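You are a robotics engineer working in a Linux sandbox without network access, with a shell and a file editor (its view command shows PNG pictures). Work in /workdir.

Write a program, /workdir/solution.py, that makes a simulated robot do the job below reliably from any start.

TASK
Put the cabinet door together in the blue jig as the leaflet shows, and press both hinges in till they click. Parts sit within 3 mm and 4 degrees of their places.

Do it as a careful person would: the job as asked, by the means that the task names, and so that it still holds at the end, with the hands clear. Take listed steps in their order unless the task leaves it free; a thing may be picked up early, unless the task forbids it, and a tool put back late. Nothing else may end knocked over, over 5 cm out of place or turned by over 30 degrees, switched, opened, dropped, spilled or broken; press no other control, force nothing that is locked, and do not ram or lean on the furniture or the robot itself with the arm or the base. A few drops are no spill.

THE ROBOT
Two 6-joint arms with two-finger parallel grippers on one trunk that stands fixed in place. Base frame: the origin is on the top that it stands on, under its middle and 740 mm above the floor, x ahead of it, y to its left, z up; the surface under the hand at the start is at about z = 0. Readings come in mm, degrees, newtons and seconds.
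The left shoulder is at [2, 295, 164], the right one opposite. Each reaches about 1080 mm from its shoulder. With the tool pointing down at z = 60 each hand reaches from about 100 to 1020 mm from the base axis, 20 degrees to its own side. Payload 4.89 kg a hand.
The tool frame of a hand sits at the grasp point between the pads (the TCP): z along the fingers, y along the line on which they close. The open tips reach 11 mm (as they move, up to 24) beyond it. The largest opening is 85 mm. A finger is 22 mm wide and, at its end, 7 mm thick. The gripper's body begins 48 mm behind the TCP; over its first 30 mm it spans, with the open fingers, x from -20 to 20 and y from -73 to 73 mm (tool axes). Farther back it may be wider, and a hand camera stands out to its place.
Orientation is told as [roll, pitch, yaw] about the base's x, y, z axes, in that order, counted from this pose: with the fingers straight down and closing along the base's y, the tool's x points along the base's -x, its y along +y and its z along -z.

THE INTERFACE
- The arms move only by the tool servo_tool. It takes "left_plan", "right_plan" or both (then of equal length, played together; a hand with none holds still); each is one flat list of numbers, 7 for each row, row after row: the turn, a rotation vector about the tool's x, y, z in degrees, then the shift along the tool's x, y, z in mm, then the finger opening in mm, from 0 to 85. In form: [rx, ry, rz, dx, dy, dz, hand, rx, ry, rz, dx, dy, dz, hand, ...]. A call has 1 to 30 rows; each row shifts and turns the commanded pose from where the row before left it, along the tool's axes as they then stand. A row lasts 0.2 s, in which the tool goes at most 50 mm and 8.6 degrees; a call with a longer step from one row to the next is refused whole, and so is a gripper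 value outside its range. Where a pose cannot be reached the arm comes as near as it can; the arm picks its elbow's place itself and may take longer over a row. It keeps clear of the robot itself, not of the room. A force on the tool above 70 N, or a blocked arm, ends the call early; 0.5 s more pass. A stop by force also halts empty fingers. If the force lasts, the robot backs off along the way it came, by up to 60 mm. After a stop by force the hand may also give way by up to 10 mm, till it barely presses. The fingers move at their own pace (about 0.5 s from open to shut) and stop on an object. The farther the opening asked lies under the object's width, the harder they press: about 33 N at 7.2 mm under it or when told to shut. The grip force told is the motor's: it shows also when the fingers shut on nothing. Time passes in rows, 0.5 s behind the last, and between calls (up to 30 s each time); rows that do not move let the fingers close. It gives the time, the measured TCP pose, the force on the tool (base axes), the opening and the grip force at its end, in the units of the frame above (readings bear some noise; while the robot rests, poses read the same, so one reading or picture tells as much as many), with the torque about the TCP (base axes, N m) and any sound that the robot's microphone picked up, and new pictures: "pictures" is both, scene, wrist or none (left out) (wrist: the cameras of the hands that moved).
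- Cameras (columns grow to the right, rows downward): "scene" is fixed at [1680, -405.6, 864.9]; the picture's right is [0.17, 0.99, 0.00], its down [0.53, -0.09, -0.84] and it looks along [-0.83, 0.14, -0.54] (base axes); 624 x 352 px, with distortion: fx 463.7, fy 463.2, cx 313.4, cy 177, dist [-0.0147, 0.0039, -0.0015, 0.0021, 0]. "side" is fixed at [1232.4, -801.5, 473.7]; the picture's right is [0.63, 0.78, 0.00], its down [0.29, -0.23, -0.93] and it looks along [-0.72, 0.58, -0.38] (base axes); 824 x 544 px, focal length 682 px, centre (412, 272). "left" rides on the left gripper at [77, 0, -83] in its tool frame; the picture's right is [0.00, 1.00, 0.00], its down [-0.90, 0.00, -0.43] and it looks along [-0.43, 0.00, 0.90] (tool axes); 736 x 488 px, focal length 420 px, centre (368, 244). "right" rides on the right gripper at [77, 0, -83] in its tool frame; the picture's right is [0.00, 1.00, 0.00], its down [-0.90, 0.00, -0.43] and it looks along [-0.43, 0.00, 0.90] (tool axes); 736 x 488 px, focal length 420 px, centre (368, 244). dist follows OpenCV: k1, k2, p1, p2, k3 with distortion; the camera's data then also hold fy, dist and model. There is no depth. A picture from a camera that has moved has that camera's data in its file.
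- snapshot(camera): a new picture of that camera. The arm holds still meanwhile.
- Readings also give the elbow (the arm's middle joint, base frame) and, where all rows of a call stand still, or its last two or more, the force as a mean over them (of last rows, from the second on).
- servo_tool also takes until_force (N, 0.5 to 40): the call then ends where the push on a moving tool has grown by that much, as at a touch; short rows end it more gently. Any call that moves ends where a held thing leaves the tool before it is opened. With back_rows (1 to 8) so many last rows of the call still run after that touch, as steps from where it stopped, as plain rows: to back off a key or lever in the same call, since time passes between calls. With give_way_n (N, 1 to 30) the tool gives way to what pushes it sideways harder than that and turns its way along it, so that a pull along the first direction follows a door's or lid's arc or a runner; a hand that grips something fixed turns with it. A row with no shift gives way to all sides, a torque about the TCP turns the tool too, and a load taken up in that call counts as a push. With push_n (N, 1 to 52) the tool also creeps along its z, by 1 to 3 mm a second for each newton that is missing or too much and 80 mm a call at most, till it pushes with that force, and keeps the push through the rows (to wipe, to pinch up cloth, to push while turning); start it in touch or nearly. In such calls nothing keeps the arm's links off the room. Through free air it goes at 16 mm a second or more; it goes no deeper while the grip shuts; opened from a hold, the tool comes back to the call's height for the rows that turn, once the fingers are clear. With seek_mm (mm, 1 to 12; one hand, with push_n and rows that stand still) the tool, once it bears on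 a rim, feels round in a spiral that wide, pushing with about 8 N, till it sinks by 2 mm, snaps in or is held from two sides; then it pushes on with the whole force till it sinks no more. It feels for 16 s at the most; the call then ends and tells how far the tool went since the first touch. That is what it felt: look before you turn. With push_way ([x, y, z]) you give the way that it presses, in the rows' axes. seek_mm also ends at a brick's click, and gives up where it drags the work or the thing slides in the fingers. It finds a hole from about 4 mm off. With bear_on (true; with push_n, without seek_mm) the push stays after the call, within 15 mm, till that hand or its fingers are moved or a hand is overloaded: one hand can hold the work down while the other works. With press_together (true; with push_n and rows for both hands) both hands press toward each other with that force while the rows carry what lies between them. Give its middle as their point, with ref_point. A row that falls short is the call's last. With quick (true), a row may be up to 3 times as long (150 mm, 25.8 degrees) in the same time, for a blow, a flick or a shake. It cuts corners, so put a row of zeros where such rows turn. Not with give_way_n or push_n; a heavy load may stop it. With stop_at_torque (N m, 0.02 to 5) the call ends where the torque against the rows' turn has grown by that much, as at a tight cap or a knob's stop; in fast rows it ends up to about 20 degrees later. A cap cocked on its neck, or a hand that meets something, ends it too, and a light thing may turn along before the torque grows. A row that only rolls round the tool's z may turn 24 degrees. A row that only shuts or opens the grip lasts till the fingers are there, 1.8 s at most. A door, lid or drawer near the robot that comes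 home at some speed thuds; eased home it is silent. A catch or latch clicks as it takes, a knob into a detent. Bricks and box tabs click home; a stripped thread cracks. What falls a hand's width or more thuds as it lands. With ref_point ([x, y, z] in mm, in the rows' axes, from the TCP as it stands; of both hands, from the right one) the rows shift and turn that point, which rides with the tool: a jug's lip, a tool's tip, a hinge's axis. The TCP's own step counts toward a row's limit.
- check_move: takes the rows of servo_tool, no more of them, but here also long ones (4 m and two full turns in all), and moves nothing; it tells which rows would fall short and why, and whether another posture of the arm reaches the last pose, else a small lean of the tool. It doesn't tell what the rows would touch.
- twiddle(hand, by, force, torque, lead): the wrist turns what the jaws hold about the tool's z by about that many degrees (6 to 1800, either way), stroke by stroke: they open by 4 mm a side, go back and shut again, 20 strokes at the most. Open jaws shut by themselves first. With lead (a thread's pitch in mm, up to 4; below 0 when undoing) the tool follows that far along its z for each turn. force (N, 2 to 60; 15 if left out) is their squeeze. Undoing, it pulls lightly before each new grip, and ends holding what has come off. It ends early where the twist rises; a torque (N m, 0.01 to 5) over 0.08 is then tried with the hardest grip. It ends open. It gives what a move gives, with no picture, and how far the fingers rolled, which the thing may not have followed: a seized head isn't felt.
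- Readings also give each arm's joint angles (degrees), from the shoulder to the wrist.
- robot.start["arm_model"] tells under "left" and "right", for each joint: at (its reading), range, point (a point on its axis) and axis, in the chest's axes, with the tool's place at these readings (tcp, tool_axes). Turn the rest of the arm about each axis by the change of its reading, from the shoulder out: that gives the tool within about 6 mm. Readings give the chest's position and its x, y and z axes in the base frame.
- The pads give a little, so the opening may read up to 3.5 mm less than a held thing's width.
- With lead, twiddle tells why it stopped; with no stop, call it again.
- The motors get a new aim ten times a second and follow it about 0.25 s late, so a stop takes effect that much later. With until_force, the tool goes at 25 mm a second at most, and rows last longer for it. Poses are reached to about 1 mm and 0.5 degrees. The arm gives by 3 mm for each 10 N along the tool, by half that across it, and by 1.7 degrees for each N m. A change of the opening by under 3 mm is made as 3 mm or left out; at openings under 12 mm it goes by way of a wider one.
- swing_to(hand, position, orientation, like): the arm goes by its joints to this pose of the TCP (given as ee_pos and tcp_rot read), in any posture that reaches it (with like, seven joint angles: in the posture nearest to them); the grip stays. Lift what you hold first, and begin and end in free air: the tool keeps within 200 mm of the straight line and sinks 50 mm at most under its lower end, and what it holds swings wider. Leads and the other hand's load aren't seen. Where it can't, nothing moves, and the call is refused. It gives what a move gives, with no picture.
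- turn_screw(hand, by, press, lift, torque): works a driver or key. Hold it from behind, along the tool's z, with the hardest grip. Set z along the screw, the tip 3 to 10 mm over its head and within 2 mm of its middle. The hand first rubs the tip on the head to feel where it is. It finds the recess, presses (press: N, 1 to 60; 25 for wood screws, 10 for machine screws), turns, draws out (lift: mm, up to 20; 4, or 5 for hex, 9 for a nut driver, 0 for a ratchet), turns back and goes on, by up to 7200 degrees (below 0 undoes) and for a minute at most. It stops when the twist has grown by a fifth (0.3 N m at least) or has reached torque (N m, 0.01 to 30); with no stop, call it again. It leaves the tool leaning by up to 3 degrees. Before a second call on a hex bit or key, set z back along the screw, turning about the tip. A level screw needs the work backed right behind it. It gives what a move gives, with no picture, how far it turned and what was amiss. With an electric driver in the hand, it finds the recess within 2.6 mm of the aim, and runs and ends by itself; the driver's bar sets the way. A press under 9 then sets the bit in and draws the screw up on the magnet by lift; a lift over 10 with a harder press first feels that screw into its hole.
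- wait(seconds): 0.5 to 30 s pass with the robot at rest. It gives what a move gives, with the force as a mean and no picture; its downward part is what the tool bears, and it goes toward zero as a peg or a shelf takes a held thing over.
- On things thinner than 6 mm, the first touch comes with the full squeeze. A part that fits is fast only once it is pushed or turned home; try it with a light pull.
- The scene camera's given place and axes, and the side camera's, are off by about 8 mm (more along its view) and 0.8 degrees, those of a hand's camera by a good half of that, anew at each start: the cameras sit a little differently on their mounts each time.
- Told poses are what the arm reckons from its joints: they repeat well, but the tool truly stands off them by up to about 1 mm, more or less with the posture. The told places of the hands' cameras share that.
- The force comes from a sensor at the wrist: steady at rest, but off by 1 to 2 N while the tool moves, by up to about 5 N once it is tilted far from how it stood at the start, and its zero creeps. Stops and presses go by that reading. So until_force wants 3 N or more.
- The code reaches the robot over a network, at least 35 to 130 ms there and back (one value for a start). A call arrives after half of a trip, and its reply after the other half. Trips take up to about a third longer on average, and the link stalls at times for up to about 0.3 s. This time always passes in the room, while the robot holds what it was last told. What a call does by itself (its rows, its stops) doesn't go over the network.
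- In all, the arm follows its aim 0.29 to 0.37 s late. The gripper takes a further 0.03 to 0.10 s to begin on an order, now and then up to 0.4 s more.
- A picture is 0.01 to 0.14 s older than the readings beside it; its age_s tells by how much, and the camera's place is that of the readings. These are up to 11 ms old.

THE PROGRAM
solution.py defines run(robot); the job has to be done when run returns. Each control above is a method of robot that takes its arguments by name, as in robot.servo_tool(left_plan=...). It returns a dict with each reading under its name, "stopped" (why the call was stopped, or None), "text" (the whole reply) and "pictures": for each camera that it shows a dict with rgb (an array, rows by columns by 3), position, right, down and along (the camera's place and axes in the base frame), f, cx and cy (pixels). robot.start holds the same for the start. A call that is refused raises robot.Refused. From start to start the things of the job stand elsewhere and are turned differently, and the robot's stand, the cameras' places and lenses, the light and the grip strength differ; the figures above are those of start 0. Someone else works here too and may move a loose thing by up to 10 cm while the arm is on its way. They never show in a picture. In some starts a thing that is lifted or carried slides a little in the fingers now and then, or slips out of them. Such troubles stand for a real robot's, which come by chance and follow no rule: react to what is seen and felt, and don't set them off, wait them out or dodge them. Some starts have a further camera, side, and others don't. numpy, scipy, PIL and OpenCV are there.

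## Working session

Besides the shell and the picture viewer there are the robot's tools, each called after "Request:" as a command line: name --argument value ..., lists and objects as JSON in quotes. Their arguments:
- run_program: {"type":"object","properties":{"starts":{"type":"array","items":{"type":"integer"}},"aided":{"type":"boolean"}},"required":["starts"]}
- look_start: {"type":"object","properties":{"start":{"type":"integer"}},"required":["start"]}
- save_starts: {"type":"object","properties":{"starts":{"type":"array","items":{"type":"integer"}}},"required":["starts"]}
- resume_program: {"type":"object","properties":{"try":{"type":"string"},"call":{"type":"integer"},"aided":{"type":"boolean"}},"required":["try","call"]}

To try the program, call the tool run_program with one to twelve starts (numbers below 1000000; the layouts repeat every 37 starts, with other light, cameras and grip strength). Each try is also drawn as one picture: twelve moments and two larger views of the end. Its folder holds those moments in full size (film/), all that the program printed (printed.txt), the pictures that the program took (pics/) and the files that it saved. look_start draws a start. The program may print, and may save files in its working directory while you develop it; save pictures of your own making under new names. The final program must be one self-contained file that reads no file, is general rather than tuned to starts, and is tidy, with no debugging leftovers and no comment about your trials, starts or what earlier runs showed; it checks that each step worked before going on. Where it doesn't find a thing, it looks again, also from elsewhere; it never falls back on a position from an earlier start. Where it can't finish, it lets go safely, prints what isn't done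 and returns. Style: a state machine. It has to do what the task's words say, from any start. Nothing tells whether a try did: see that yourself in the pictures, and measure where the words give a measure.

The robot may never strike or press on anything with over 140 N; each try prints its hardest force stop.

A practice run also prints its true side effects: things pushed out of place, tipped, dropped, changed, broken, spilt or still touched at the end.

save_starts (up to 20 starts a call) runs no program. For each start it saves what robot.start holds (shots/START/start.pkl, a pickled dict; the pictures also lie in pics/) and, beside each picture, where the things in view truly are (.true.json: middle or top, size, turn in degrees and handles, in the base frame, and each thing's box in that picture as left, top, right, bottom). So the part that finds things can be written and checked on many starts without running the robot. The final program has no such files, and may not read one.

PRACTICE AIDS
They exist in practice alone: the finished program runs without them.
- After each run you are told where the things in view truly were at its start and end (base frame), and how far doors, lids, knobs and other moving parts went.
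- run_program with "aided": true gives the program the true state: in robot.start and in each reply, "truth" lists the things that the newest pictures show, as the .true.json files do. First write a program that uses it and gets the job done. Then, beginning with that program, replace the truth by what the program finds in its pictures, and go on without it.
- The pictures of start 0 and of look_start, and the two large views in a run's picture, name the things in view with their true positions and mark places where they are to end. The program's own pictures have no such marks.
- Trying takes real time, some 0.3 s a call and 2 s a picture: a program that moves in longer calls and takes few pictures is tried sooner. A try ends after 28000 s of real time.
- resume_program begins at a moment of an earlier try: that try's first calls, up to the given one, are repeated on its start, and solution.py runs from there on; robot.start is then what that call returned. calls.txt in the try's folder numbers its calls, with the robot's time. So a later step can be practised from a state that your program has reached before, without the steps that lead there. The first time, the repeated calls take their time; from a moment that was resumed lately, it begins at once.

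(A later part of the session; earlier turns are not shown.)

```bash
cd /workdir && cat src/p6_grasp.py
```

```text
# ---------------------------------------------------------------- choosing grips

def both_ways(*values):
    return sorted({s * v for v in values for s in SIDES})


STILE_PINCHES = [(1, 19, box(both_ways(0, 25, 50), (0,), both_ways(0, 5.5, 12))),
                 (2, 57, box(both_ways(0, 25, 50), both_ways(0, 3, 5.5), (0,)))]
# Per kind: the axis on which the fingers close, the width there, and places for the middle between the tips.
PINCHES = {'plain stile': STILE_PINCHES, 'bored stile': STILE_PINCHES,
           'panel': [(1, 5.6, box(both_ways(0, 35, 70, 82), (0,), both_ways(0, 28, 42)))],
           'rail': [(0, 57, box((0,), both_ways(0, 5.5, 7.5), both_ways(0, 10, 18, 26, 34))),
                    (1, 19, box(both_ways(0, 8), (0,), both_ways(0, 12, 24, 34)))],
           'hinge': [(1, 15.8, box((21, 27, 38, 50), (0,), (2.8, 5.5, 13))), (0, 34, box((0,), (0,), (-1.5,)))]}
BACKING = np.array([0, 6, 14, 24, 38, 60.0])    # stations on the way to a grip
LIFT = 35.0
PLIERS_OPENING = 35.0
RESTING = {'plain stile': [Z, -Z, Y, -Y], 'bored stile': [Z, -Z, Y, -Y], 'rail': [Y, -Y], 'panel': [Y, -Y],
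           'hinge': [Z - 0.3 * X]}
NO_LOAD = np.zeros((0, 3))


class Grips:
    """Ways to hold a part at one width: tool poses in the part's frame, and how good each is.

    Planning adds the opening to come in with, the lean that the closing fingers give to the part,
    the goal (a pose and the gates before it), and the grip with which the other hand takes over there.
    """

    def __init__(self, axis, width, tools, merits):
        self.axis, self.width, self.tools, self.merits = axis, width, tools, merits
        self.openings, self.lean, self.goal, self.onward = np.full(len(tools), width + 14.0), np.eye(4), None, None

    def but(self, **changes):
        grips = copy.copy(self)
        vars(grips).update(changes)
        return grips

    def only(self, chosen):
        return self.but(tools=self.tools[chosen], merits=self.merits[chosen], openings=self.openings[chosen])


def pinches(kind, axis, width, tips):
    """The grips that close along this axis of the part with enough of the pads on it."""
    closing, solids = np.eye(3)[axis], SHAPES[kind].solids
    level = turn(closing, np.arange(0, 360, 15)) @ axes(np.roll(closing, 1), np.roll(closing, 2))
    turned = np.concatenate([level, level @ turn(Z, 180)])
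    tools = (shift(tips)[:, None] @ turned @ shift(0, 0, -tip_reach(width))).reshape(-1, 4, 4)
    pad = box(np.linspace(-10, 10, 6), (0,), tip_reach(width) - np.linspace(1, 36, 14))
    touch = np.array([solids.distance(moved(tools, pad + s * (width / 2 - 1.5) * Y)) < 0 for s in SIDES])
    area = touch.sum(2).min(0)
    balls = gripper_balls(width + 6)
    good = ((solids.distance(moved(tools, balls[:, :3])) - balls[:, 3]).min(1) > 1) & (area >= 12)
    middles = moved(tools[good], (touch.all(0)[good] @ pad / area[good, None])[:, None])[:, 0]
    slant = np.degrees(np.arccos(np.minimum(abs(tools[good, :3, 2]).max(1), 1)))
    return Grips(axis, width, tools[good], 0.7 * np.log(area[good]) - np.linalg.norm(middles, axis=1) / 35 - slant / 30)


GRIPS = {kind: [pinches(kind, *pinch) for pinch in ways] for kind, ways in PINCHES.items()}


def ranked(choice):
    """The grips one by one, the best first."""
    return sorted((grips.only(i) for grips in choice for i in range(len(grips.tools))), key=lambda grip: -grip.merits)


def best_merit(choice):
    return max([grips.merits.max() for grips in choice] + [-5])


def room(space, stations, least, spare=JOINT_SPARE):
    """The least clearance over each row's stations (tool poses); rows under least aren't followed up."""
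    gaps = np.full(len(stations[0]), np.inf)
    for tools in stations:
        live = gaps >= least
        if live.any():
            gaps[live] = np.minimum(gaps[live], space.clearance(space.linkage.joints(tools[live], spare)))
    return gaps


def backed(tools):
    return [tools @ shift(0, 0, -back) for back in BACKING]


def takeable(cell, arm, part, choice):
    """Those of the grips with which the arm can take the part where it lies; the closing tips may just touch down."""
    found = []
    for grips in choice:
        tools = part.pose @ grips.lean @ grips.tools
        shut = room(cell.space(arm, grips.width, [part], NO_LOAD), [tools, shift(0, 0, LIFT) @ tools], -1.2)
        gaps, openings = np.zeros((2, len(tools)))
        for play, least in ((24, 4), (16, 2.5), (24, 2.5), (10, 1.5)):
            left = (shut >= -1.2) & (openings == 0)
            coming = room(cell.space(arm, grips.width + play, load=NO_LOAD), backed(tools[left]), least)
            fits = np.flatnonzero(left)[coming >= least]
            gaps[fits] = np.minimum(coming[coming >= least], shut[fits] + 4)
            openings[fits] = grips.width + play
        merits = grips.merits + np.minimum(gaps, 6) / 6 - 1.5 * (shut < 0.9)
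        found.append(grips.but(merits=merits, openings=openings).only(openings > 0))
    return [grips for grips in found if len(grips.tools)]


def leans(cell, part):
    """Turns, in its own frame, to which a lying part is free to give way when the fingers close on it askew."""
    shape = part.shape
    length, upward = np.eye(3)[np.ptp(shape.corners, axis=0).argmax()], part.pose[2, :3]
    turns = np.concatenate([turn(upward, both_ways(8, 16)), turn(length, both_ways(8))])
    turns = shift(shape.middle) @ turns @ shift(-shape.middle)
    turns = shift(np.outer((shape.corners @ upward).min() - (moved(turns, shape.corners) @ upward).min(1), upward)) @ turns
    gaps = solids_of(cell.things([part])).distance(moved(shift(0, 0, 3) @ part.pose @ turns, shape.skin)).min(1)
    return turns[gaps > 0]


def placeable(cell, arm, part, choice, goals):
    """Those of the grips with which the arm can bring the part to one of the goals, and leave it there."""
    found = []
    for grips, (T, gates) in itertools.product(choice, goals):
        way = [shift(gate) @ T @ grips.tools for gate in [np.zeros(3), *gates]]
        gaps = room(cell.space(arm, grips.width, [part], NO_LOAD), way, 0.5)
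        live = gaps >= 0.5
        leaving = room(cell.space(arm, grips.width + 14, [part], NO_LOAD), backed(way[0][live]), 0.5)
        gaps[live] = np.minimum(gaps[live] + 4, leaving)
        found.append(grips.but(merits=grips.merits + np.minimum(gaps, 6) / 6, goal=(T, gates)).only(gaps >= 0.5))
    return [grips for grips in found if len(grips.tools)]


def resting_poses(cell, part, count=1500):
    """Poses in which the part would lie free on the board."""
    ups = np.array(RESTING[part.kind])[RNG.integers(0, len(RESTING[part.kind]), count)]
    yaws = RNG.integers(0, 2, count) * 180 + RNG.uniform(-1, 1, count) * (6 if 'stile' in part.kind else 90)
    poses = shift(RNG.uniform((-380, -140, 0), (380, 130, 0), (count, 3))) @ turn(Z, yaws) @ inv(axes(ups, X))
    poses[:, 2, 3] = BOARD_Z - moved(poses, part.shape.corners)[..., 2].min(1)
    points = moved(poses, part.shape.feelers)
    others = solids_of(cell.things([part]))
    apart = Solids(others.faces[1:]).distance(moved(cell.kit.pose, points)).min(1)
    return cell.kit.pose @ poses[(abs(points[..., :2]) < (400, 150)).all((1, 2)) & (apart > 14)]


def layable(cell, arm, part, choice, goals=()):
    """Those of the grips with which the arm can lay the part down where it can then be taken for a goal."""
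    fitting = placeable(cell, arm, part, GRIPS[part.kind], goals) if goals else GRIPS[part.kind]
    found = []
    for T in resting_poses(cell, part)[:150]:
        laying = placeable(cell, arm, part, choice, [(T, [LIFT * Z])])
        with part.supposed(T):
            onward = laying and takeable(cell, arm, part, fitting)
        if onward:
            for grips in laying:
                grips.merits += 2 * best_merit(onward) - gap(part.pose, T)[0] / 400
            found += laying
        if len(found) > 25:
            break
    return found


def passable(cell, giver, part, choice, goals):
    """Those of the grips with which the arm can hold the part out so that the other one can take it for a goal."""
    taker = giver.mate
    with taker.alone():
        fitting = placeable(cell, taker, part, GRIPS[part.kind], goals)
    holds = ranked(choice)
    if not holds or not fitting:
        return []
    count = 3000
    holds = [holds[i] for i in RNG.integers(0, min(len(holds), 150), count)]
    poses = (cell.kit.pose @ shift(RNG.uniform((60, -110, 170), (300, -40, 330), (count, 3)))
             @ turn(Z, RNG.uniform(0, 360, count)) @ turn(Y, RNG.normal(0, 8, count)) @ turn(X, RNG.uniform(0, 360, count)))
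    tools = poses @ np.array([grip.tools for grip in holds])
    gaps = room(cell.space(giver, holds[0].width + 14, [part], NO_LOAD), backed(tools)[::5], 25)
    gaps = np.minimum(gaps, solids_of(cell.things([part])).distance(moved(poses, part.shape.feelers)).min(1))
    found = []
    for i in np.flatnonzero((gaps > 25) & (tools[:, 2, 2] < -0.2))[:200]:
        with part.supposed(poses[i]), giver.supposed(tools[i]):
            taking = ranked(takeable(cell, taker, part, fitting))
        if taking:
            hold = holds[i].but(merits=holds[i].merits + taking[0].merits, goal=(poses[i], [np.zeros(3)]), onward=taking[0])
            found.append(hold.only(np.newaxis))
        if len(found) > 25:
            break
    return found


def pliers(cell, arm, hinge, seat):
    """Tool poses that put one finger on a wing of the hinge and the other behind the stile."""
    tools = []
    for (slant, x, y), s, roll in itertools.product([(30, -13, 13), (25, -18, 10), (40, -11, 15)], SIDES, (0, 180)):
        along = -turn(Z, s * slant)[:3, 0]
        tools.append(seat @ axes(along, np.cross(Z, along), (x, s * y, -8)) @ shift(0, 0, -tip_reach(21)) @ turn(Z, roll))
    tools = np.array(tools)
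    return tools[room(cell.space(arm, PLIERS_OPENING, [hinge]), backed(tools), 2) >= 2]


def is_feasible(cell, arm, part, grip):
    """Whether there are free ways to the grip, and with the part from there to the first gate."""
    T, gates = grip.goal
    tool = part.pose @ grip.lean @ grip.tools
    if cell.space(arm, grip.openings).route(arm.tool, tool @ shift(0, 0, -BACKING[-1])) is None:
        return False
    carrying = cell.space(arm, grip.width, [part], moved(inv(grip.tools), part.shape.feelers))
    return carrying.route(shift(0, 0, LIFT) @ tool, shift(gates[0]) @ T @ grip.tools) is not None


def first_feasible(cell, arm, part, choice):
    return next((grip for grip in ranked(choice)[:20] if is_feasible(cell, arm, part, grip)), None)
```

```bash
cd /workdir && sed -n 1,420p src/p7_job.py
```

```text
# ---------------------------------------------------------------- the job

class Place:
    """Where a part belongs (kit frame), and how it gets there.

    It goes by two gates (offsets), and from the second one along its way, this much aside,
    through the mouths: each lies so far from home, and is narrow along an axis.
    """

    def __init__(self, kind, T, gates, mouths, way=-Z, aside=(0, 0, 0)):
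        self.kind, self.pose, self.gates, self.mouths, self.way = kind, T, np.array(gates, float), mouths, way
        self.hover = aside + way * (self.gates[-1] @ way)
        self.short = 1.5 * (kind == 'hinge')        # a hinge stands proud till it is pressed
        self.part, self.clicked = None, False


ALIKE = {kind: [np.eye(4)] + [turn(axis, 180) for axis in turns] for kind, turns in     # turns that change nothing
         {'plain stile': [Z], 'bored stile': [], 'rail': [X], 'panel': [X, Y, Z], 'hinge': []}.items()}
SETTLED = np.array([1.0] * 3 + [0.6] * 3)
SLANT = 1.5         # the panel goes into the rails' grooves slanted, one corner after the other
CORNER_LEAD = 101.5 * np.sin(np.radians(SLANT))
# Views: the hand, its eye, what it looks at, and the picture's downward direction (kit frame).
OVERVIEW = [('left', (450, -30, 400), (370, -30, 0), X), ('left', (190, -230, 400), (200, -70, 30), -Y),
            ('left', (340, -130, 430), (340, -100, 0), -Y), ('left', (330, 60, 400), (320, 30, 0), -Y),
            ('right', (-40, -70, 470), (-40, -70, 0), -Y), ('right', (-270, -90, 420), (-320, -110, 0), -Y),
            ('right', (-330, -90, 400), (-370, -50, 0), -X), ('right', (60, -40, 470), (30, -20, 0), X - Y)]
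DOOR_VIEWS = [('left', (170, -180, 330), (10, 40, 160), -Z), ('right', (-120, -150, 400), (-10, 40, 170), -Z)]


class Job:
    """The state machine: each state does one thing and names the next one."""

    def __init__(self, robot):
        self.cell = Cell(robot)
        self.cell.parts = [Thing(kind) for kind in ('panel', 'plain stile', 'plain stile', 'rail', 'rail', 'hinge', 'hinge')]
        self.worker = self.cell.arms['right']
        self.lower = Place('plain stile', shift(0, DOOR_Y, 52.5), [(0, -24, 128), (0, -3, 106)],
                           [(96, X), (27, Y)], aside=(0, -0.8, 0))
        self.rails = [Place('rail', shift(s * 121.5, DOOR_Y, 134) @ turn(Z, 90 - 90 * s),
                            [(-s * 30, -10, 40), (-s * 1.5, -1.5, 13)], [(8.6, Y)], aside=(s * 0.4, 0, 0)) for s in SIDES]
        self.panel = Place('panel', shift(0, DOOR_Y, 133), [(0, -22, 150), (0, 0, 130.5)],
                           [(124.2, X), (115.5, Y), (9.5, Y)])
        self.upper = Place('bored stile', shift(0, DOOR_Y, 215.5), [(0, -26, 36), (0, -1.5, 13)], [(8.6, Y)])
        self.hinges = [Place('hinge', axes(-Y, Z, (s * BORE_X, DOOR_Y - 9.5, 215.5 + BORE_Z)),
                             [(0, -45, 0), (0, -15.5, 0)], [(11.5, X)], Y) for s in SIDES]
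        self.leaflet = [[self.lower], self.rails, [self.panel], [self.upper], self.hinges]
        # To be taken anew, a rail can stand midway in the stile's groove, and the panel in its clips.
        self.clips = Place('panel', PANEL_CLIPS, [(0, 0, 50), (0, 0, 27)], [(22, Y)])
        self.stands = [self.clips] + [Place('rail', shift(0, DOOR_Y, 134) @ turn(Z, yaw), [(0, -10, 40), (0, 0, 13)],
                                            [(8.6, Y)]) for yaw in (0, 180)]
        self.part = self.target = self.place = None     # the part at hand, its place, and where it goes now
        self.grip = self.then = self.origin = None      # how it is held, the state after its carrying, where it lay
        self.alike, self.trail = np.eye(4), []          # which way round it goes in, and the tool poses on its way
        self.plans, self.setbacks, self.in_doubt = collections.Counter(), 0, True

    def run(self):
        state, troubles = self.survey, 0
        for _ in range(400):
            note('STATE', state.__name__, self.cell.readings['time_s'], CALLS[0]), dump(self, state.__name__)  #D
            try:
                state = state()
            except Trouble as trouble:
                print(f'{state.__name__}: {trouble}')
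                state, troubles = self.recover, troubles + 1
            if state is None or troubles > MOST_TROUBLES:
                break
        self.finish()

    def again(self, state, reason):
        """Names a state to go back to, but only a few times in a row."""
        self.setbacks += 1
        note('again', reason)  #D
        if self.setbacks > 4:
            raise Trouble(reason)
        return state

    # ---- what is known

    @property
    def watcher(self):
        return self.worker.mate

    @property
    def places(self):
        return sum(self.leaflet, [])

    @property
    def fitted(self):
        return [place.part for place in self.places if place.part]

    def loose(self, kind=None):
        return [p for p in self.cell.parts if p not in self.fitted and kind in (None, p.kind)]

    def goal(self, place):
        """The pose for a place, taking in how the parts stand that it joins."""
        kit = self.cell.kit.pose
        if place in self.hinges and self.upper.part:
            return self.upper.part.pose @ inv(self.upper.pose) @ place.pose
        if place.kind == 'rail' and self.lower.part:
            stile = inv(kit) @ self.lower.part.pose
            aside = stile[1, 3] + stile[1, 0] / stile[0, 0] * place.pose[0, 3] - DOOR_Y
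            return kit @ shift(0, aside, 0) @ place.pose
        if place in (self.panel, self.upper) and all(rail.part for rail in self.rails):
            left, right = (moved(inv(kit) @ rail.part.pose, np.array([[-19, 0, 57.0]]))[0] for rail in self.rails)
            middle, yaw = (left + right) / 2, np.degrees(np.arctan2(*(right - left)[1::-1]))
            return kit @ shift(middle[0] * (place is self.panel), middle[1], place.pose[2, 3]) @ turn(Z, yaw)
        return kit @ place.pose

    def goals(self, place):
        gates = place.gates @ self.cell.kit.pose[:3, :3].T
        return [(self.goal(place) @ alike, gates) for alike in ALIKE[place.kind]]

    def nearest_alike(self, part, place):
        return min(ALIKE[part.kind], key=lambda alike: gap(self.goal(place) @ alike, part.pose)[1])

    def sits(self, part, place, within=2.3):
        """Whether the part is in this place, by default with a margin to what the task allows."""
        T = self.goal(place) if place in self.hinges else self.cell.kit.pose @ place.pose
        distance, angle = gap(T @ self.nearest_alike(part, place), part.pose)
        return distance < within + 2 * place.short and angle < 1.3 * within + 2 * place.short

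    @property
    def home(self):
        """The held part's pose where it is going."""
        return self.goal(self.place) @ self.alike

    @property
    def front(self):
        """The held part's corners that go in first, in its own frame."""
        corners = self.part.shape.corners
        depth = moved(inv(self.cell.kit.pose) @ self.home, corners) @ self.place.way
        return corners[depth > depth.max() - 3]

    @property
    def offset(self):
        """How far the held part's front is from home (kit frame)."""
        return (moved(self.part.pose, self.front) - moved(self.home, self.front)).mean(0) @ self.cell.kit.pose[:3, :3]

    def tool_at(self, offset, slant=0):
        """The tool's pose that puts the held part at this offset from home, slanted about its front."""
        pivot = pose(self.cell.kit.pose[:3, :3], moved(self.home, self.front).mean(0))
        return pivot @ shift(offset) @ turn(Y, slant) @ inv(pivot) @ self.home @ inv(self.worker.grasp)

    def off(self):  #D
        step = to_step(inv(self.home) @ self.part.pose)[3:]  #D
        return np.r_[self.offset, step @ (inv(self.cell.kit.pose) @ self.home)[:3, :3].T]  #D
  #D
    @property
    def top_offset(self):
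        """How far the bored stile stands along the jig from its place."""
        return (inv(self.cell.kit.pose) @ self.upper.part.pose)[0, 3]

    def move_top(self, change):
        """Notes that the bored stile has moved, and the hinges with it."""
        for place in (self.upper, *self.hinges):
            if place.part:
                place.part.pose = change @ place.part.pose

    def lying_in(self, poses, shape, depth, but):
        """A loose part that a shape at one of these poses would enter by more than this depth."""
        points = moved(np.array(poses), shape.skin)
        return next((p for p in self.loose() if p is not but and p.solids.distance(points).min() < -depth), None)

    def lying_on(self, part):
        return self.lying_in([shift(0, 0, h) @ part.pose for h in (8, 16, 28)], part.shape, 3, part)

    # ---- looking

    def look_round(self, wishes):
        views = []
        for hand, *where in wishes:
            self.cell.park(self.cell.arms[hand].mate)
            views.append(self.cell.look_from(self.cell.arms[hand], *map(np.array, where)))
        return [view for view in views if view]

    def is_there(self, part, views):
        """Whether new pictures show the part where it is thought to be, or can't show it."""
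        cell, seen = self.cell, Thing(part.kind, part.pose, 2.5 * SETTLED)
        others = cell.things([part])
        align(views, [seen], [10, 8, 6, 4, 3, 3], hiding=others, wobble=len(views) == 1)
        clues = [Clues(view, cell.kit, others[1:], part.middle) for view in views]
        credible = is_credible(seen, clues, others, 3)
        part.support = seen.support
        note('there', part.kind, seen.support, seen.seen, seen.cover, to_step(inv(part.pose) @ seen.pose))  #D
        if not credible: shot(cell, views[:3], 'there', seen)  #D
        return credible or seen.seen < 60

    def fit_door(self, views, held=()):
        """Fits the jig and the parts in it to new pictures."""
        cell = self.cell
        for part in self.fitted:
            part.slack = SETTLED * ([0.05, 1, 1, 1, 1, 1] if part is self.lower.part else 1)
        if self.upper.part:
            stile = self.upper.part
            slid = likeliest(stile, stile.pose @ shift(np.outer(range(-9, 10, 3), X)), views, cell.things([stile]))
            self.move_top(slid @ inv(stile.pose))
        things = [cell.kit, *self.fitted, *held]
        align(views, things, [5, 4, 4, 3, 3, 2, 2], hiding=cell.things(things)[1:], wobble=True)

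    def review_door(self, views):
        """Strikes off the parts that have left their places, from the top down to the first that bears."""
        self.fit_door(views)
        for step in self.leaflet[::-1]:
            for place in step:
                if place.part and not (self.sits(place.part, place) and self.is_there(place.part, views)):
                    place.part, place.clicked = None, False
            if any(place.part for place in step):
                return

    def find_parts(self, views):
        """Finds the loose parts, first where they were and then anywhere; gives those that aren't found."""
        cell = self.cell
        for finder in (refit, search):
            for part in self.loose():
                if (part.pose is None) == (finder is search):
                    found = finder(part if finder is refit else part.kind, views, cell.kit, cell.things([part])[1:])
                    part.pose = found.pose if found else None
        missing = [f'a {part.kind}' for part in cell.parts if part.pose is None]
        if not missing and len(self.loose('plain stile')) == 2 and not self.find_bores(views):
            return ['the bores']
        return missing

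    def find_bores(self, views):
        cell, guesses = self.cell, []
        for stile, axis in itertools.product(self.loose('plain stile'), (X, Y)):
            plain = judged('plain stile', stile.pose, views, cell.things([stile]))
            bored = judged('bored stile', stile.pose @ turn(axis, 180), views, cell.things([stile]))
            guesses.append((bored.evidence - plain.evidence, stile, bored))
        note('bores', np.array([g[0] for g in guesses]))  #D
        (second, *_), (gain, stile, bored) = sorted(guesses, key=lambda guess: guess[0])[-2:]
        if gain > second + 20:
            cell.parts[cell.parts.index(stile)] = bored
        return gain > second + 20

    def measure(self, count, focus=None, ahead=()):
        """Measures the held part against the jig and the parts in it, from the hand and from aside.

        ahead are the tool poses that the watching arm has to leave free.
        """
        cell, arm, part = self.cell, self.worker, self.part
        part.slack = np.array([6, 6, 6, 2, 2, 2.0])
        part.slack[self.grip.axis::3] = 1.5, 5
        others, expected = cell.things([part]), Thing(part.kind, part.pose)
        own, views = cell.view(arm.hand), [] if self.watcher.is_parked else [cell.view(self.watcher.hand)]

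        shifts = shift(np.vstack([np.zeros(3)] + [d * np.delete(np.eye(3), self.grip.axis, 0) for d in (-4, -2, 2, 4)]))
        for count in (count, 1, 2):
            with arm.supposed(arm.tool, *ahead):
                views += cell.look_at(self.watcher, part, count, focus, 0.1, views)
            self.fit_door([own, *views], [part])
            if judged(part.kind, part.pose, views, others).support < 0.8:
                note('weak')  #D
                slid = slid_poses(expected, arm.tool, [own, *views], cell.kit, others[1:])
                part.pose = likeliest(part, [part.pose, *slid], [own, *views], others)
            before = part.pose  #D
            part.pose = likeliest(part, part.pose @ shifts, [own, *views], others)
            note('jitter', to_step(inv(before) @ part.pose))  #D
            self.fit_door([own, *views], [part])
            best = judged(part.kind, part.pose, views, others)
            note('measured', to_step(inv(expected.pose) @ part.pose), 'sup', best.support, int(best.seen), 'kit', cell.kit.support, np.array([p.support for p in self.fitted]), np.array([int(p.seen) for p in self.fitted]))  #D
            shot(cell, [own, *views], 'measure', part)  #D
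            if best.support > 0.62 and best.seen > 30:
                break
        else:
            raise Trouble(f'the {part.kind} is not made out in the hand')
        arm.grasp = inv(arm.tool) @ part.pose
        if any(other.seen > 120 and other.support < 0.4 for other in self.fitted if other.kind != 'hinge'):
            raise Trouble('a part of the door has left its place')

    # ---- leading a held part

    def thread(self):
        """Lowers the plain stile past the stops' chamfers, stepping away from each touch:
        a push on its end would turn it in the fingers."""
        arm, along = self.worker, self.cell.kit.pose[:3, 0]
        arm.nudge(shift(0, 0, 98.5 - self.offset[2]))
        arm.tare()
        for _ in range(40):
            force = arm.felt[0] @ along
            note('thread', self.off(), arm.felt[0] @ self.cell.kit.pose[:3, :3], arm.felt[1] @ self.cell.kit.pose[:3, :3])  #D
            if abs(force) > 1.1:
                arm.nudge(shift(along * np.sign(force) * 0.7))
            elif self.offset[2] > 86:
                arm.nudge(shift(0, 0, -1))
            else:
                return

    def lead(self, stop, slanted=False):
        """Leads the held part along its way till it bears this far from home, or is a little past that.

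        It yields to what guides it; where it lands on a rim, it backs off and tries beside.
        A slanted part stops at the lightest touch, and the torque tells which corner that is.
        Tells whether the part got there.
        """
        arm, place, R = self.worker, self.place, self.cell.kit.pose[:3, :3]
        depths, searches = np.array([depth for depth, _ in place.mouths]), {}
        way, left, aside, push, jams = R @ place.way, -self.offset @ place.way, np.zeros(3), 0, 0
        for _ in range(250):
            free = min(left - depth - 4 for depth in (*depths, stop) if left > depth - 8)
            if free > 5 and push < 2.5:
                arm.feel(shift(way * min(free, 25) + aside) @ arm.aim)
            else:
                arm.nudge(shift(way * (1 if slanted or left < stop + 2 else 1.5) + aside))
            force, torque = arm.felt
            left, push = -self.offset @ place.way, -force @ way
            twist = (torque + SENSOR * np.cross(arm.tool[:3, 2], force)) @ R[:, 1]
            note('lead', self.off(), force @ R, torque @ R, twist)  #D
            if left < stop - 1.5 or (left < stop + 2 and push > 2.5):
                return True
            if slanted:
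                blocked = push > 2.5 or abs(twist) > 0.12
            else:
                blocked = push > 6 or (abs(torque @ arm.tool[:3, 1]) > 0.27 and place is not self.lower)
                aside = force + way * push
                aside = np.clip((aside - np.clip(aside, -0.8, 0.8)) / 5, -0.6, 0.6)
            if blocked or arm.stopped:
                arm.nudge(shift(aside - 2.5 * way))
                corner = slanted * np.sign(twist + torque @ R[:, 1])
                misses = abs(left + corner * CORNER_LEAD - depths)
                mouth = misses.argmin()
                search = searches.setdefault((mouth, corner), self.hops(place.mouths[mouth][1]))
                jams += misses[mouth] > 4
                if jams > 3 or (misses[mouth] <= 4 and not next(search, False)):
                    return False
        return False

    def hops(self, axis):
        """Shifts the held part to ever new places along an axis, as long as nothing is in the way."""
        arm, direction = self.worker, self.cell.kit.pose[:3, :3] @ axis
        tried = [self.offset @ axis]
        for hop in np.diff([0, 0.5, -0.5, 1, -1, 1.5, -1.5, 2, -2, 2.5, -2.5]):
            arm.nudge(shift(direction * hop))
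            if abs(arm.felt[0] @ direction) > 6:
                return
            if abs(np.subtract(tried, self.offset @ axis)).min() > 0.4:
                tried.append(self.offset @ axis)
                note('hop', axis, np.array(tried))  #D
                yield True

    def retrace(self):
        """Takes the held part back the way it came, or leaves it where it sticks."""
        while self.trail:
            if not self.worker.feel(self.trail.pop(), 15, 4):
                self.trail = []
                self.worker.let_go()
                raise Trouble(f'the {self.part.kind} sticks')

    def swap(self):
        """Lets the hands change roles over a part that is being handed over."""
        self.worker, self.grip = self.watcher, self.grip.onward.but(onward=self.grip)

    # ---- states

    def survey(self):
        """Finds the kit, fits the cameras' seats to it, and finds all parts."""
        cell, kit = self.cell, self.cell.kit
        is_first = not self.part
        if kit.pose is None:
            pictures = cell.robot.start['pictures']
            kit.pose = spot_kit([cell.view(camera, pictures[camera]) for camera in pictures if camera != 'side'])
        cell.unknown = Solids.around([box((-520, 520), (-220, 170), (0, 150)),
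                                      box((-200, 200), (0, 140), (0, 250 if is_first else 300))]).at(kit.pose)
        views = self.look_round(sorted(OVERVIEW + DOOR_VIEWS * bool(self.fitted), key=lambda wish: wish[0]))
        if len(views) < 3:
            raise Trouble('the arms do not get over the board')
        if is_first:
            kit.pose = spot_kit(views)
        mounts = cell.mounts if is_first else None
        kit.slack = np.array([30, 30, 2, 0.1, 0.1, 3])
        align(views, [kit], np.repeat([16, 12, 8, 6, 5, 3, 2], 3), mounts, self.fitted, wobble=True)
        kit.slack = None
        note('kit', to_step(kit.pose), kit.support, [to_step(m) for m in cell.mounts.values()])  #D
        if kit.support < 0.5:
            raise Trouble('the board with the jig is not found')
        self.review_door(views)
        missing = self.find_parts(views)
        for _ in range(2):
            if missing:
                note('missing', missing)  #D
                targets = np.c_[np.linspace(450, -450, 6), RNG.uniform(-150, 150, 6), np.zeros(6)]
                views += self.look_round((HANDS[int(at[0] < 0)], at + RNG.normal(0, 70, 3) * (1, 1, 0) + 340 * Z, at, -Y)
                                         for at in targets)
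                self.fit_door(views)
                missing = self.find_parts(views)
        shot(cell, views, 'survey')  #D
        if missing:
            raise Trouble(f'not found: {", ".join(missing)}')
        for part in cell.parts:
            part.slack = SETTLED
        align(views, cell.things(), [3, 3, 3, 2, 2], mounts, wobble=True)
        for place in self.places:
            for part in self.loose(place.kind):
                if not place.part and self.sits(part, place):
                    place.part, part.pose = part, part.pose @ self.nearest_alike(part, place)
        cell.unknown, self.in_doubt = None, False
        [tell(cell, p) for p in cell.parts]  #D
        return self.choose

    def choose(self):
        """Picks the next place by the leaflet and the part for it, or a part that has to make way first."""
        cell = self.cell
        self.worker, self.setbacks = cell.arms['right'], 0
        cell.park(self.watcher)
        if self.in_doubt:
            return self.survey
        if any(place.part and not place.clicked for place in self.hinges):
            return self.press
        places = next(filter(None, ([place for place in step if not place.part] for step in self.leaflet)), None)
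        if not places:
            return self.check
        parts = self.loose(places[0].kind)
        merits = np.zeros((len(parts), len(places)))
        if len(parts) > 1:
            for i, part in enumerate(parts):
                taking = takeable(cell, self.worker, part, GRIPS[part.kind])
                merits[i] = [best_merit(placeable(cell, self.worker, part, taking, self.goals(place))) for place in places]
            merits = merits * 1.1 + merits[::-1, ::-1] - [[50 * bool(self.lying_on(part))] for part in parts]
        i, k = np.unravel_index(merits.argmax(), merits.shape)
```

```bash
cd /workdir && sed -n 420,720p src/p7_job.py
```

```text
        i, k = np.unravel_index(merits.argmax(), merits.shape)
        self.part, self.target = parts[i], places[k]
        T, gates = self.goals(self.target)[0]
        way = [shift(gate) @ T for gate in [*gates, gates[-1] / 2, np.zeros(3)]]
        hindrance = self.lying_on(self.part) or self.lying_in(way, self.part.shape, -2, self.part)
        if hindrance:
            self.part, self.target = self.lying_on(hindrance) or hindrance, None
        note('choose', self.part.kind, merits.ravel(), self.target and self.target.pose[:3, 3])  #D
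        return self.locate

    def locate(self):
        """Looks closely at the part from two sides."""
        cell, part = self.cell, self.part
        views, known = cell.look_at(self.worker, part, 2), cell.things([part])[1:]
        found = views and refit(part, views, cell.kit, known)
        shot(cell, views, 'locate', found or part)  #D
        if found:
            part.pose = found.pose
            tell(cell, found)  #D
            return self.plan
        found = views and search(part.kind, views[-1:], cell.kit, known, part.middle)
        if not found:
            raise Trouble(f'the {part.kind} is not where it was')
        part.pose = found.pose
        tell(cell, found)  #D
        return self.again(self.locate, f'the {part.kind} is not made out')

    def plan(self):
        """Finds a grip that brings the part to its place, or else to where it can be taken for that."""
        cell, part = self.cell, self.part
        self.plans[part] += 1
        whim = 0.25 * max(self.plans[part] - 2, 0)      # so that a grip that fails isn't picked for ever
        square = [grips.but(merits=RNG.normal(grips.merits, whim)) for grips in GRIPS[part.kind]]
        if self.pick(square) or self.pick([grips.but(lean=lean) for lean in leans(cell, part) for grips in square]):
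            self.origin = part.pose
            cell.park(self.watcher)
            return self.take
        neighbour = self.lying_in([part.pose], part.shape, -35, part)
        if not neighbour or not self.target:
            raise Trouble(f'no grip is found for the {part.kind}')
        self.part, self.target = neighbour, None
        return self.locate

    def pick(self, choice):
        """Settles on the best thing to do with one of these grips, and on the hand for it; tells whether there is any."""
        cell, part, takings = self.cell, self.part, {}
        for self.place, self.then, able, goals in self.options():
            for arm in (self.worker, self.watcher):
                with arm.alone():
                    if arm not in takings:
                        takings[arm] = takeable(cell, arm, part, choice)
                    self.grip = takings[arm] and first_feasible(cell, arm, part, able(cell, arm, part, takings[arm], goals))
                if self.grip:
                    grip = self.grip  #D
                    note('plan', arm.hand, self.then.__name__, grip.merits, grip.openings, grip.tools[:3, 3], grip.tools[:3, 2], grip.tools[:3, 0], to_step(inv(cell.kit.pose) @ grip.goal[0]), to_step(grip.lean)[3:])  #D
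                    self.worker = arm
                    return True
        return False

    def options(self):
        """What can be done with the part, the best first: its next place, the state after its
        carrying, the function that picks the grips for that, and the goals that this is given."""
        part = self.part
        goals = self.goals(self.target) if self.target else []
        stands = [s for s in self.stands if s.kind == part.kind and gap(part.pose, self.goal(s))[0] > 10]
        for place in [self.target, *stands] if self.target else stands * (part.kind == 'panel'):
            yield place, self.line_up, placeable, self.goals(place)
        yield None, self.lay_down, layable, goals
        yield self.target, self.hand_over, passable, goals

    def take(self):
        cell, arm, part = self.cell, self.worker, self.part
        tool = part.pose @ self.grip.lean @ self.grip.tools
        arm.grip(self.grip.openings)
        arm.travel(tool @ shift(0, 0, -BACKING[-1]))
        if not self.is_there(part, [cell.view(arm.hand)]):
            return self.retake(f'the {part.kind} has moved')
        if not arm.feel(tool, 8, 3) or not (self.is_there(part, [cell.view(arm.hand)]) or part.support > 0.4):
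            note('not arrived', arm.stopped, to_step(inv(tool) @ arm.tool))  #D
            arm.slide(tool @ shift(0, 0, -BACKING[-1]))
            return self.retake(f'the fingers do not get round the {part.kind}')
        arm.settle(tool)
        arm.grip(0)
        note('gripped', arm.opening, arm.reading('ft_force'), to_step(inv(tool) @ arm.tool))  #D
        if abs(arm.opening + 1 - self.grip.width) > 3:
            arm.grip(max(self.grip.openings, arm.opening + 6))
            arm.withdraw()
            return self.retake(f'the fingers do not close on the {part.kind}')
        arm.held, arm.grasp, arm.width = part, inv(arm.tool) @ part.pose @ self.grip.lean, arm.opening
        if self.watcher.held:
            self.watcher.let_go()
            cell.park(self.watcher)
        elif not arm.feel(shift(0, 0, LIFT) @ arm.aim, 20, 4):
            arm.slide(tool, 3)
            arm.let_go()
            raise Trouble(f'the {part.kind} does not come free')
        return self.carry

    def retake(self, reason):
        """The state with which a failed taking begins again."""
        if not self.watcher.held:
            return self.again(self.locate, reason)
        self.swap()
        return self.again(self.hand_over, reason)

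    def carry(self):
        T, gates = self.grip.goal
        self.worker.travel(shift(gates[0]) @ T @ inv(self.worker.grasp))
        self.setbacks = 0
        return self.then

    def hand_over(self):
        """The watching hand takes the part from the working one, and goes on with it."""
        self.measure(2)
        self.worker.settle(self.grip.goal[0] @ inv(self.worker.grasp))
        self.swap()
        self.then = self.line_up
        return self.take

    def lay_down(self):
        arm = self.worker
        arm.feel(shift(0, 0, -LIFT - 8) @ arm.aim, 4, 3)
        note('laid', to_step(inv(self.grip.goal[0]) @ self.part.pose), arm.stopped)  #D
        arm.let_go()
        self.part.pose = self.grip.goal[0]
        return self.choose

    def line_up(self):
        """Takes the part through the gates, and measures it at each."""
        cell, arm, part, place = self.cell, self.worker, self.part, self.place
        self.alike = self.nearest_alike(part, place)
        for offsets in (place.gates, [place.hover]):
            stations = [self.tool_at(offset) for offset in (*place.gates, np.zeros(3))]
            self.measure(1, self.front, [*stations[1:], stations[-1] @ shift(0, 0, -BACKING[-1])])
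            with arm.alone():
                stations = [self.tool_at(offset)[None] for offset in (*place.gates, np.zeros(3))]
                if room(cell.space(arm, None, [part], NO_LOAD), stations, -1.5, 0)[0] < -1.5:
                    raise Trouble(f'the {part.kind} has slid too far in the fingers')
            if not self.trail:
                arm.tare()
            for offset in offsets:
                if not arm.feel(self.tool_at(offset), 5, 3):
                    self.retrace()
                    return self.again(self.line_up, f'the {part.kind} meets something on its way')
                self.trail.append(arm.aim)
            note('gate', self.off())  #D
        return self.insert

    def insert(self):
        arm, place, R = self.worker, self.place, self.cell.kit.pose[:3, :3]
        slant = SLANT * (place is self.panel)
        narrow = X if place in (self.lower, *self.hinges) else Y
        arm.steer(self.tool_at(place.hover, slant), moved(arm.grasp, self.front).mean(0), R @ narrow)
        note('steered', self.off())  #D
        self.trail.append(arm.aim)
        if place is self.lower:
            self.thread()
        is_in = not slant or self.lead(108.5, True)
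        if slant and is_in:
            self.trail.append(arm.aim)
            arm.nudge(self.tool_at(self.offset) @ inv(self.tool_at(self.offset, slant)))
        if not (is_in and self.lead(place.short)):
            self.retrace()
            return self.again(self.line_up, f'the {self.part.kind} does not go home')
        self.trail = []
        return self.release

    def release(self):
        """Lets go of the part, and looks whether it stays."""
        cell, part, place = self.cell, self.part, self.place
        unguided = ~np.any([place.way, *(axis for _, axis in place.mouths)], 0)
        part.pose = shift(cell.kit.pose[:3, :3] @ (unguided * self.offset - place.short * place.way)) @ self.goal(place)
        part.slack, place.part = SETTLED, part if place is self.target else None
        self.alike = np.eye(4)  #D
        self.worker.let_go()
        views = [cell.view(hand) for hand in HANDS]
        self.fit_door(views, [] if place.part else [part])
        note('released', self.off(), part.support)  #D
        shot(self.cell, views, 'released', self.part)  #D
        if part.support < 0.5 or not self.sits(part, place):
            raise Trouble(f'the {part.kind} has not stayed in its place')
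        cell.park(self.watcher)
        return self.choose if place.part or self.in_doubt or not self.target else self.locate

    def press(self):
        """Squeezes a hinge's wing and the stile between the fingers till the hinge clicks."""
        cell, arm = self.cell, self.worker
        place = next(place for place in self.hinges if place.part and not place.clicked)
        tools = pliers(cell, arm, place.part, self.goal(place))
        if not len(tools):
            raise Trouble('the fingers do not get at the hinge')
        tool = tools[self.setbacks % len(tools)]
        arm.grip(PLIERS_OPENING)
        arm.travel(tool @ shift(0, 0, -BACKING[-1]))
        if arm.feel(tool, 6, 3):
            arm.tare()
            for opening in (24, 20, 0, 0):
                arm.grip(opening)
                arm.nudge(shift(tool[:3, 1] * (arm.felt[0] @ tool[:3, 1]) / 8))
                note('squeeze', arm.opening, arm.reading('gripper_force'), arm.felt[0], cell.clicks)  #D
            place.clicked = cell.clicks > sum(hinge.clicked for hinge in self.hinges)
            arm.grip(PLIERS_OPENING)
        arm.withdraw()
        if not place.clicked:
            return self.again(self.press, 'the hinge does not click')
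        place.part.pose = self.goal(place)
        return self.choose

    def check(self):
        """Looks at the finished door."""
        views = self.look_round(DOOR_VIEWS)
        self.review_door(views)
        shot(self.cell, views, 'check')  #D
        [tell(self.cell, p) for p in self.cell.parts]  #D
        if self.loose():
            raise Trouble('the door is not as it should be')
        if abs(self.top_offset) > 1.5:
            return self.again(self.centre, 'the bored stile stands off the middle')
        return None

    def centre(self):
        """Slides the bored stile along the tenons to the middle of the door."""
        cell, arm, stile = self.cell, self.worker, self.upper.part
        cell.park(self.watcher)
        grips = ranked(takeable(cell, arm, stile, GRIPS[stile.kind][:1]))
        if not grips:
            raise Trouble('the fingers do not get at the bored stile')
        tool, change = stile.pose @ grips[0].tools, shift(-self.top_offset * cell.kit.pose[:3, 0])
        arm.grip(grips[0].openings)
        arm.travel(tool @ shift(0, 0, -BACKING[-1]))
        if arm.feel(tool, 8, 3):
            arm.settle(tool)
            arm.grip(0)
            arm.nudge(change)
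            note('centred', self.top_offset, arm.felt[0])  #D
            self.move_top(change)
        arm.let_go()
        return self.check

    def recover(self):
        """After a step that went wrong: frees the hands, so that everything can be looked at anew."""
        cell, self.in_doubt = self.cell, True
        if self.watcher.held:
            self.swap()
        for arm in (self.watcher, self.worker):
            if not arm.held and cell.space(arm).clearance(arm.joints)[0] < 15:
                arm.grip(arm.opening + 14)
                arm.withdraw()
        cell.park(self.watcher)
        if not self.worker.held:
            self.trail = []
            return self.survey
        self.retrace()
        return self.set_aside

    def set_aside(self):
        """Finds a way to be rid of the held part: to put it down, to hand it over, or to put it back."""
        cell, arm, part = self.cell, self.worker, self.part
        held = [Grips(self.grip.axis, arm.width, inv(arm.grasp)[None], np.zeros(1))]
        options = [(self.clips, self.line_up, placeable, self.goals(self.clips))] * (part.kind == 'panel')
        options += [(None, self.lay_down, layable, []),
                    (self.target, self.hand_over, passable, self.goals(self.target) if self.target else []),
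                    (None, self.lay_down, placeable, [(self.origin, [LIFT * Z])])]
        for self.place, self.then, able, goals in options:
            for self.grip in ranked(able(cell, arm, part, held, goals))[:10]:
                T, gates = self.grip.goal
                if cell.space(arm).route(arm.tool, shift(gates[0]) @ T @ self.grip.tools) is not None:
                    return self.carry
        raise Trouble(f'no place is found to put the {part.kind} down')

    def finish(self):
        """Lets go safely, takes the hands clear, and tells what is not done."""
        for arm in self.cell.arms.values():
            with contextlib.suppress(Trouble):
                if arm.held:
                    arm.feel(shift(0, 0, -arm.tool[2, 3]) @ arm.aim, 4, 4)
                    arm.let_go()
            with contextlib.suppress(Trouble):
                self.cell.park(arm)
        for place in self.places:
            if not (place.part and self.sits(place.part, place, 3)):
                print(f'Not done: a {place.kind} is not in its place.')
            elif place in self.hinges and not place.clicked:
                print('Not done: a hinge has not clicked.')


MOST_TROUBLES = 6


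def run(robot):
    Job(robot).run()
```

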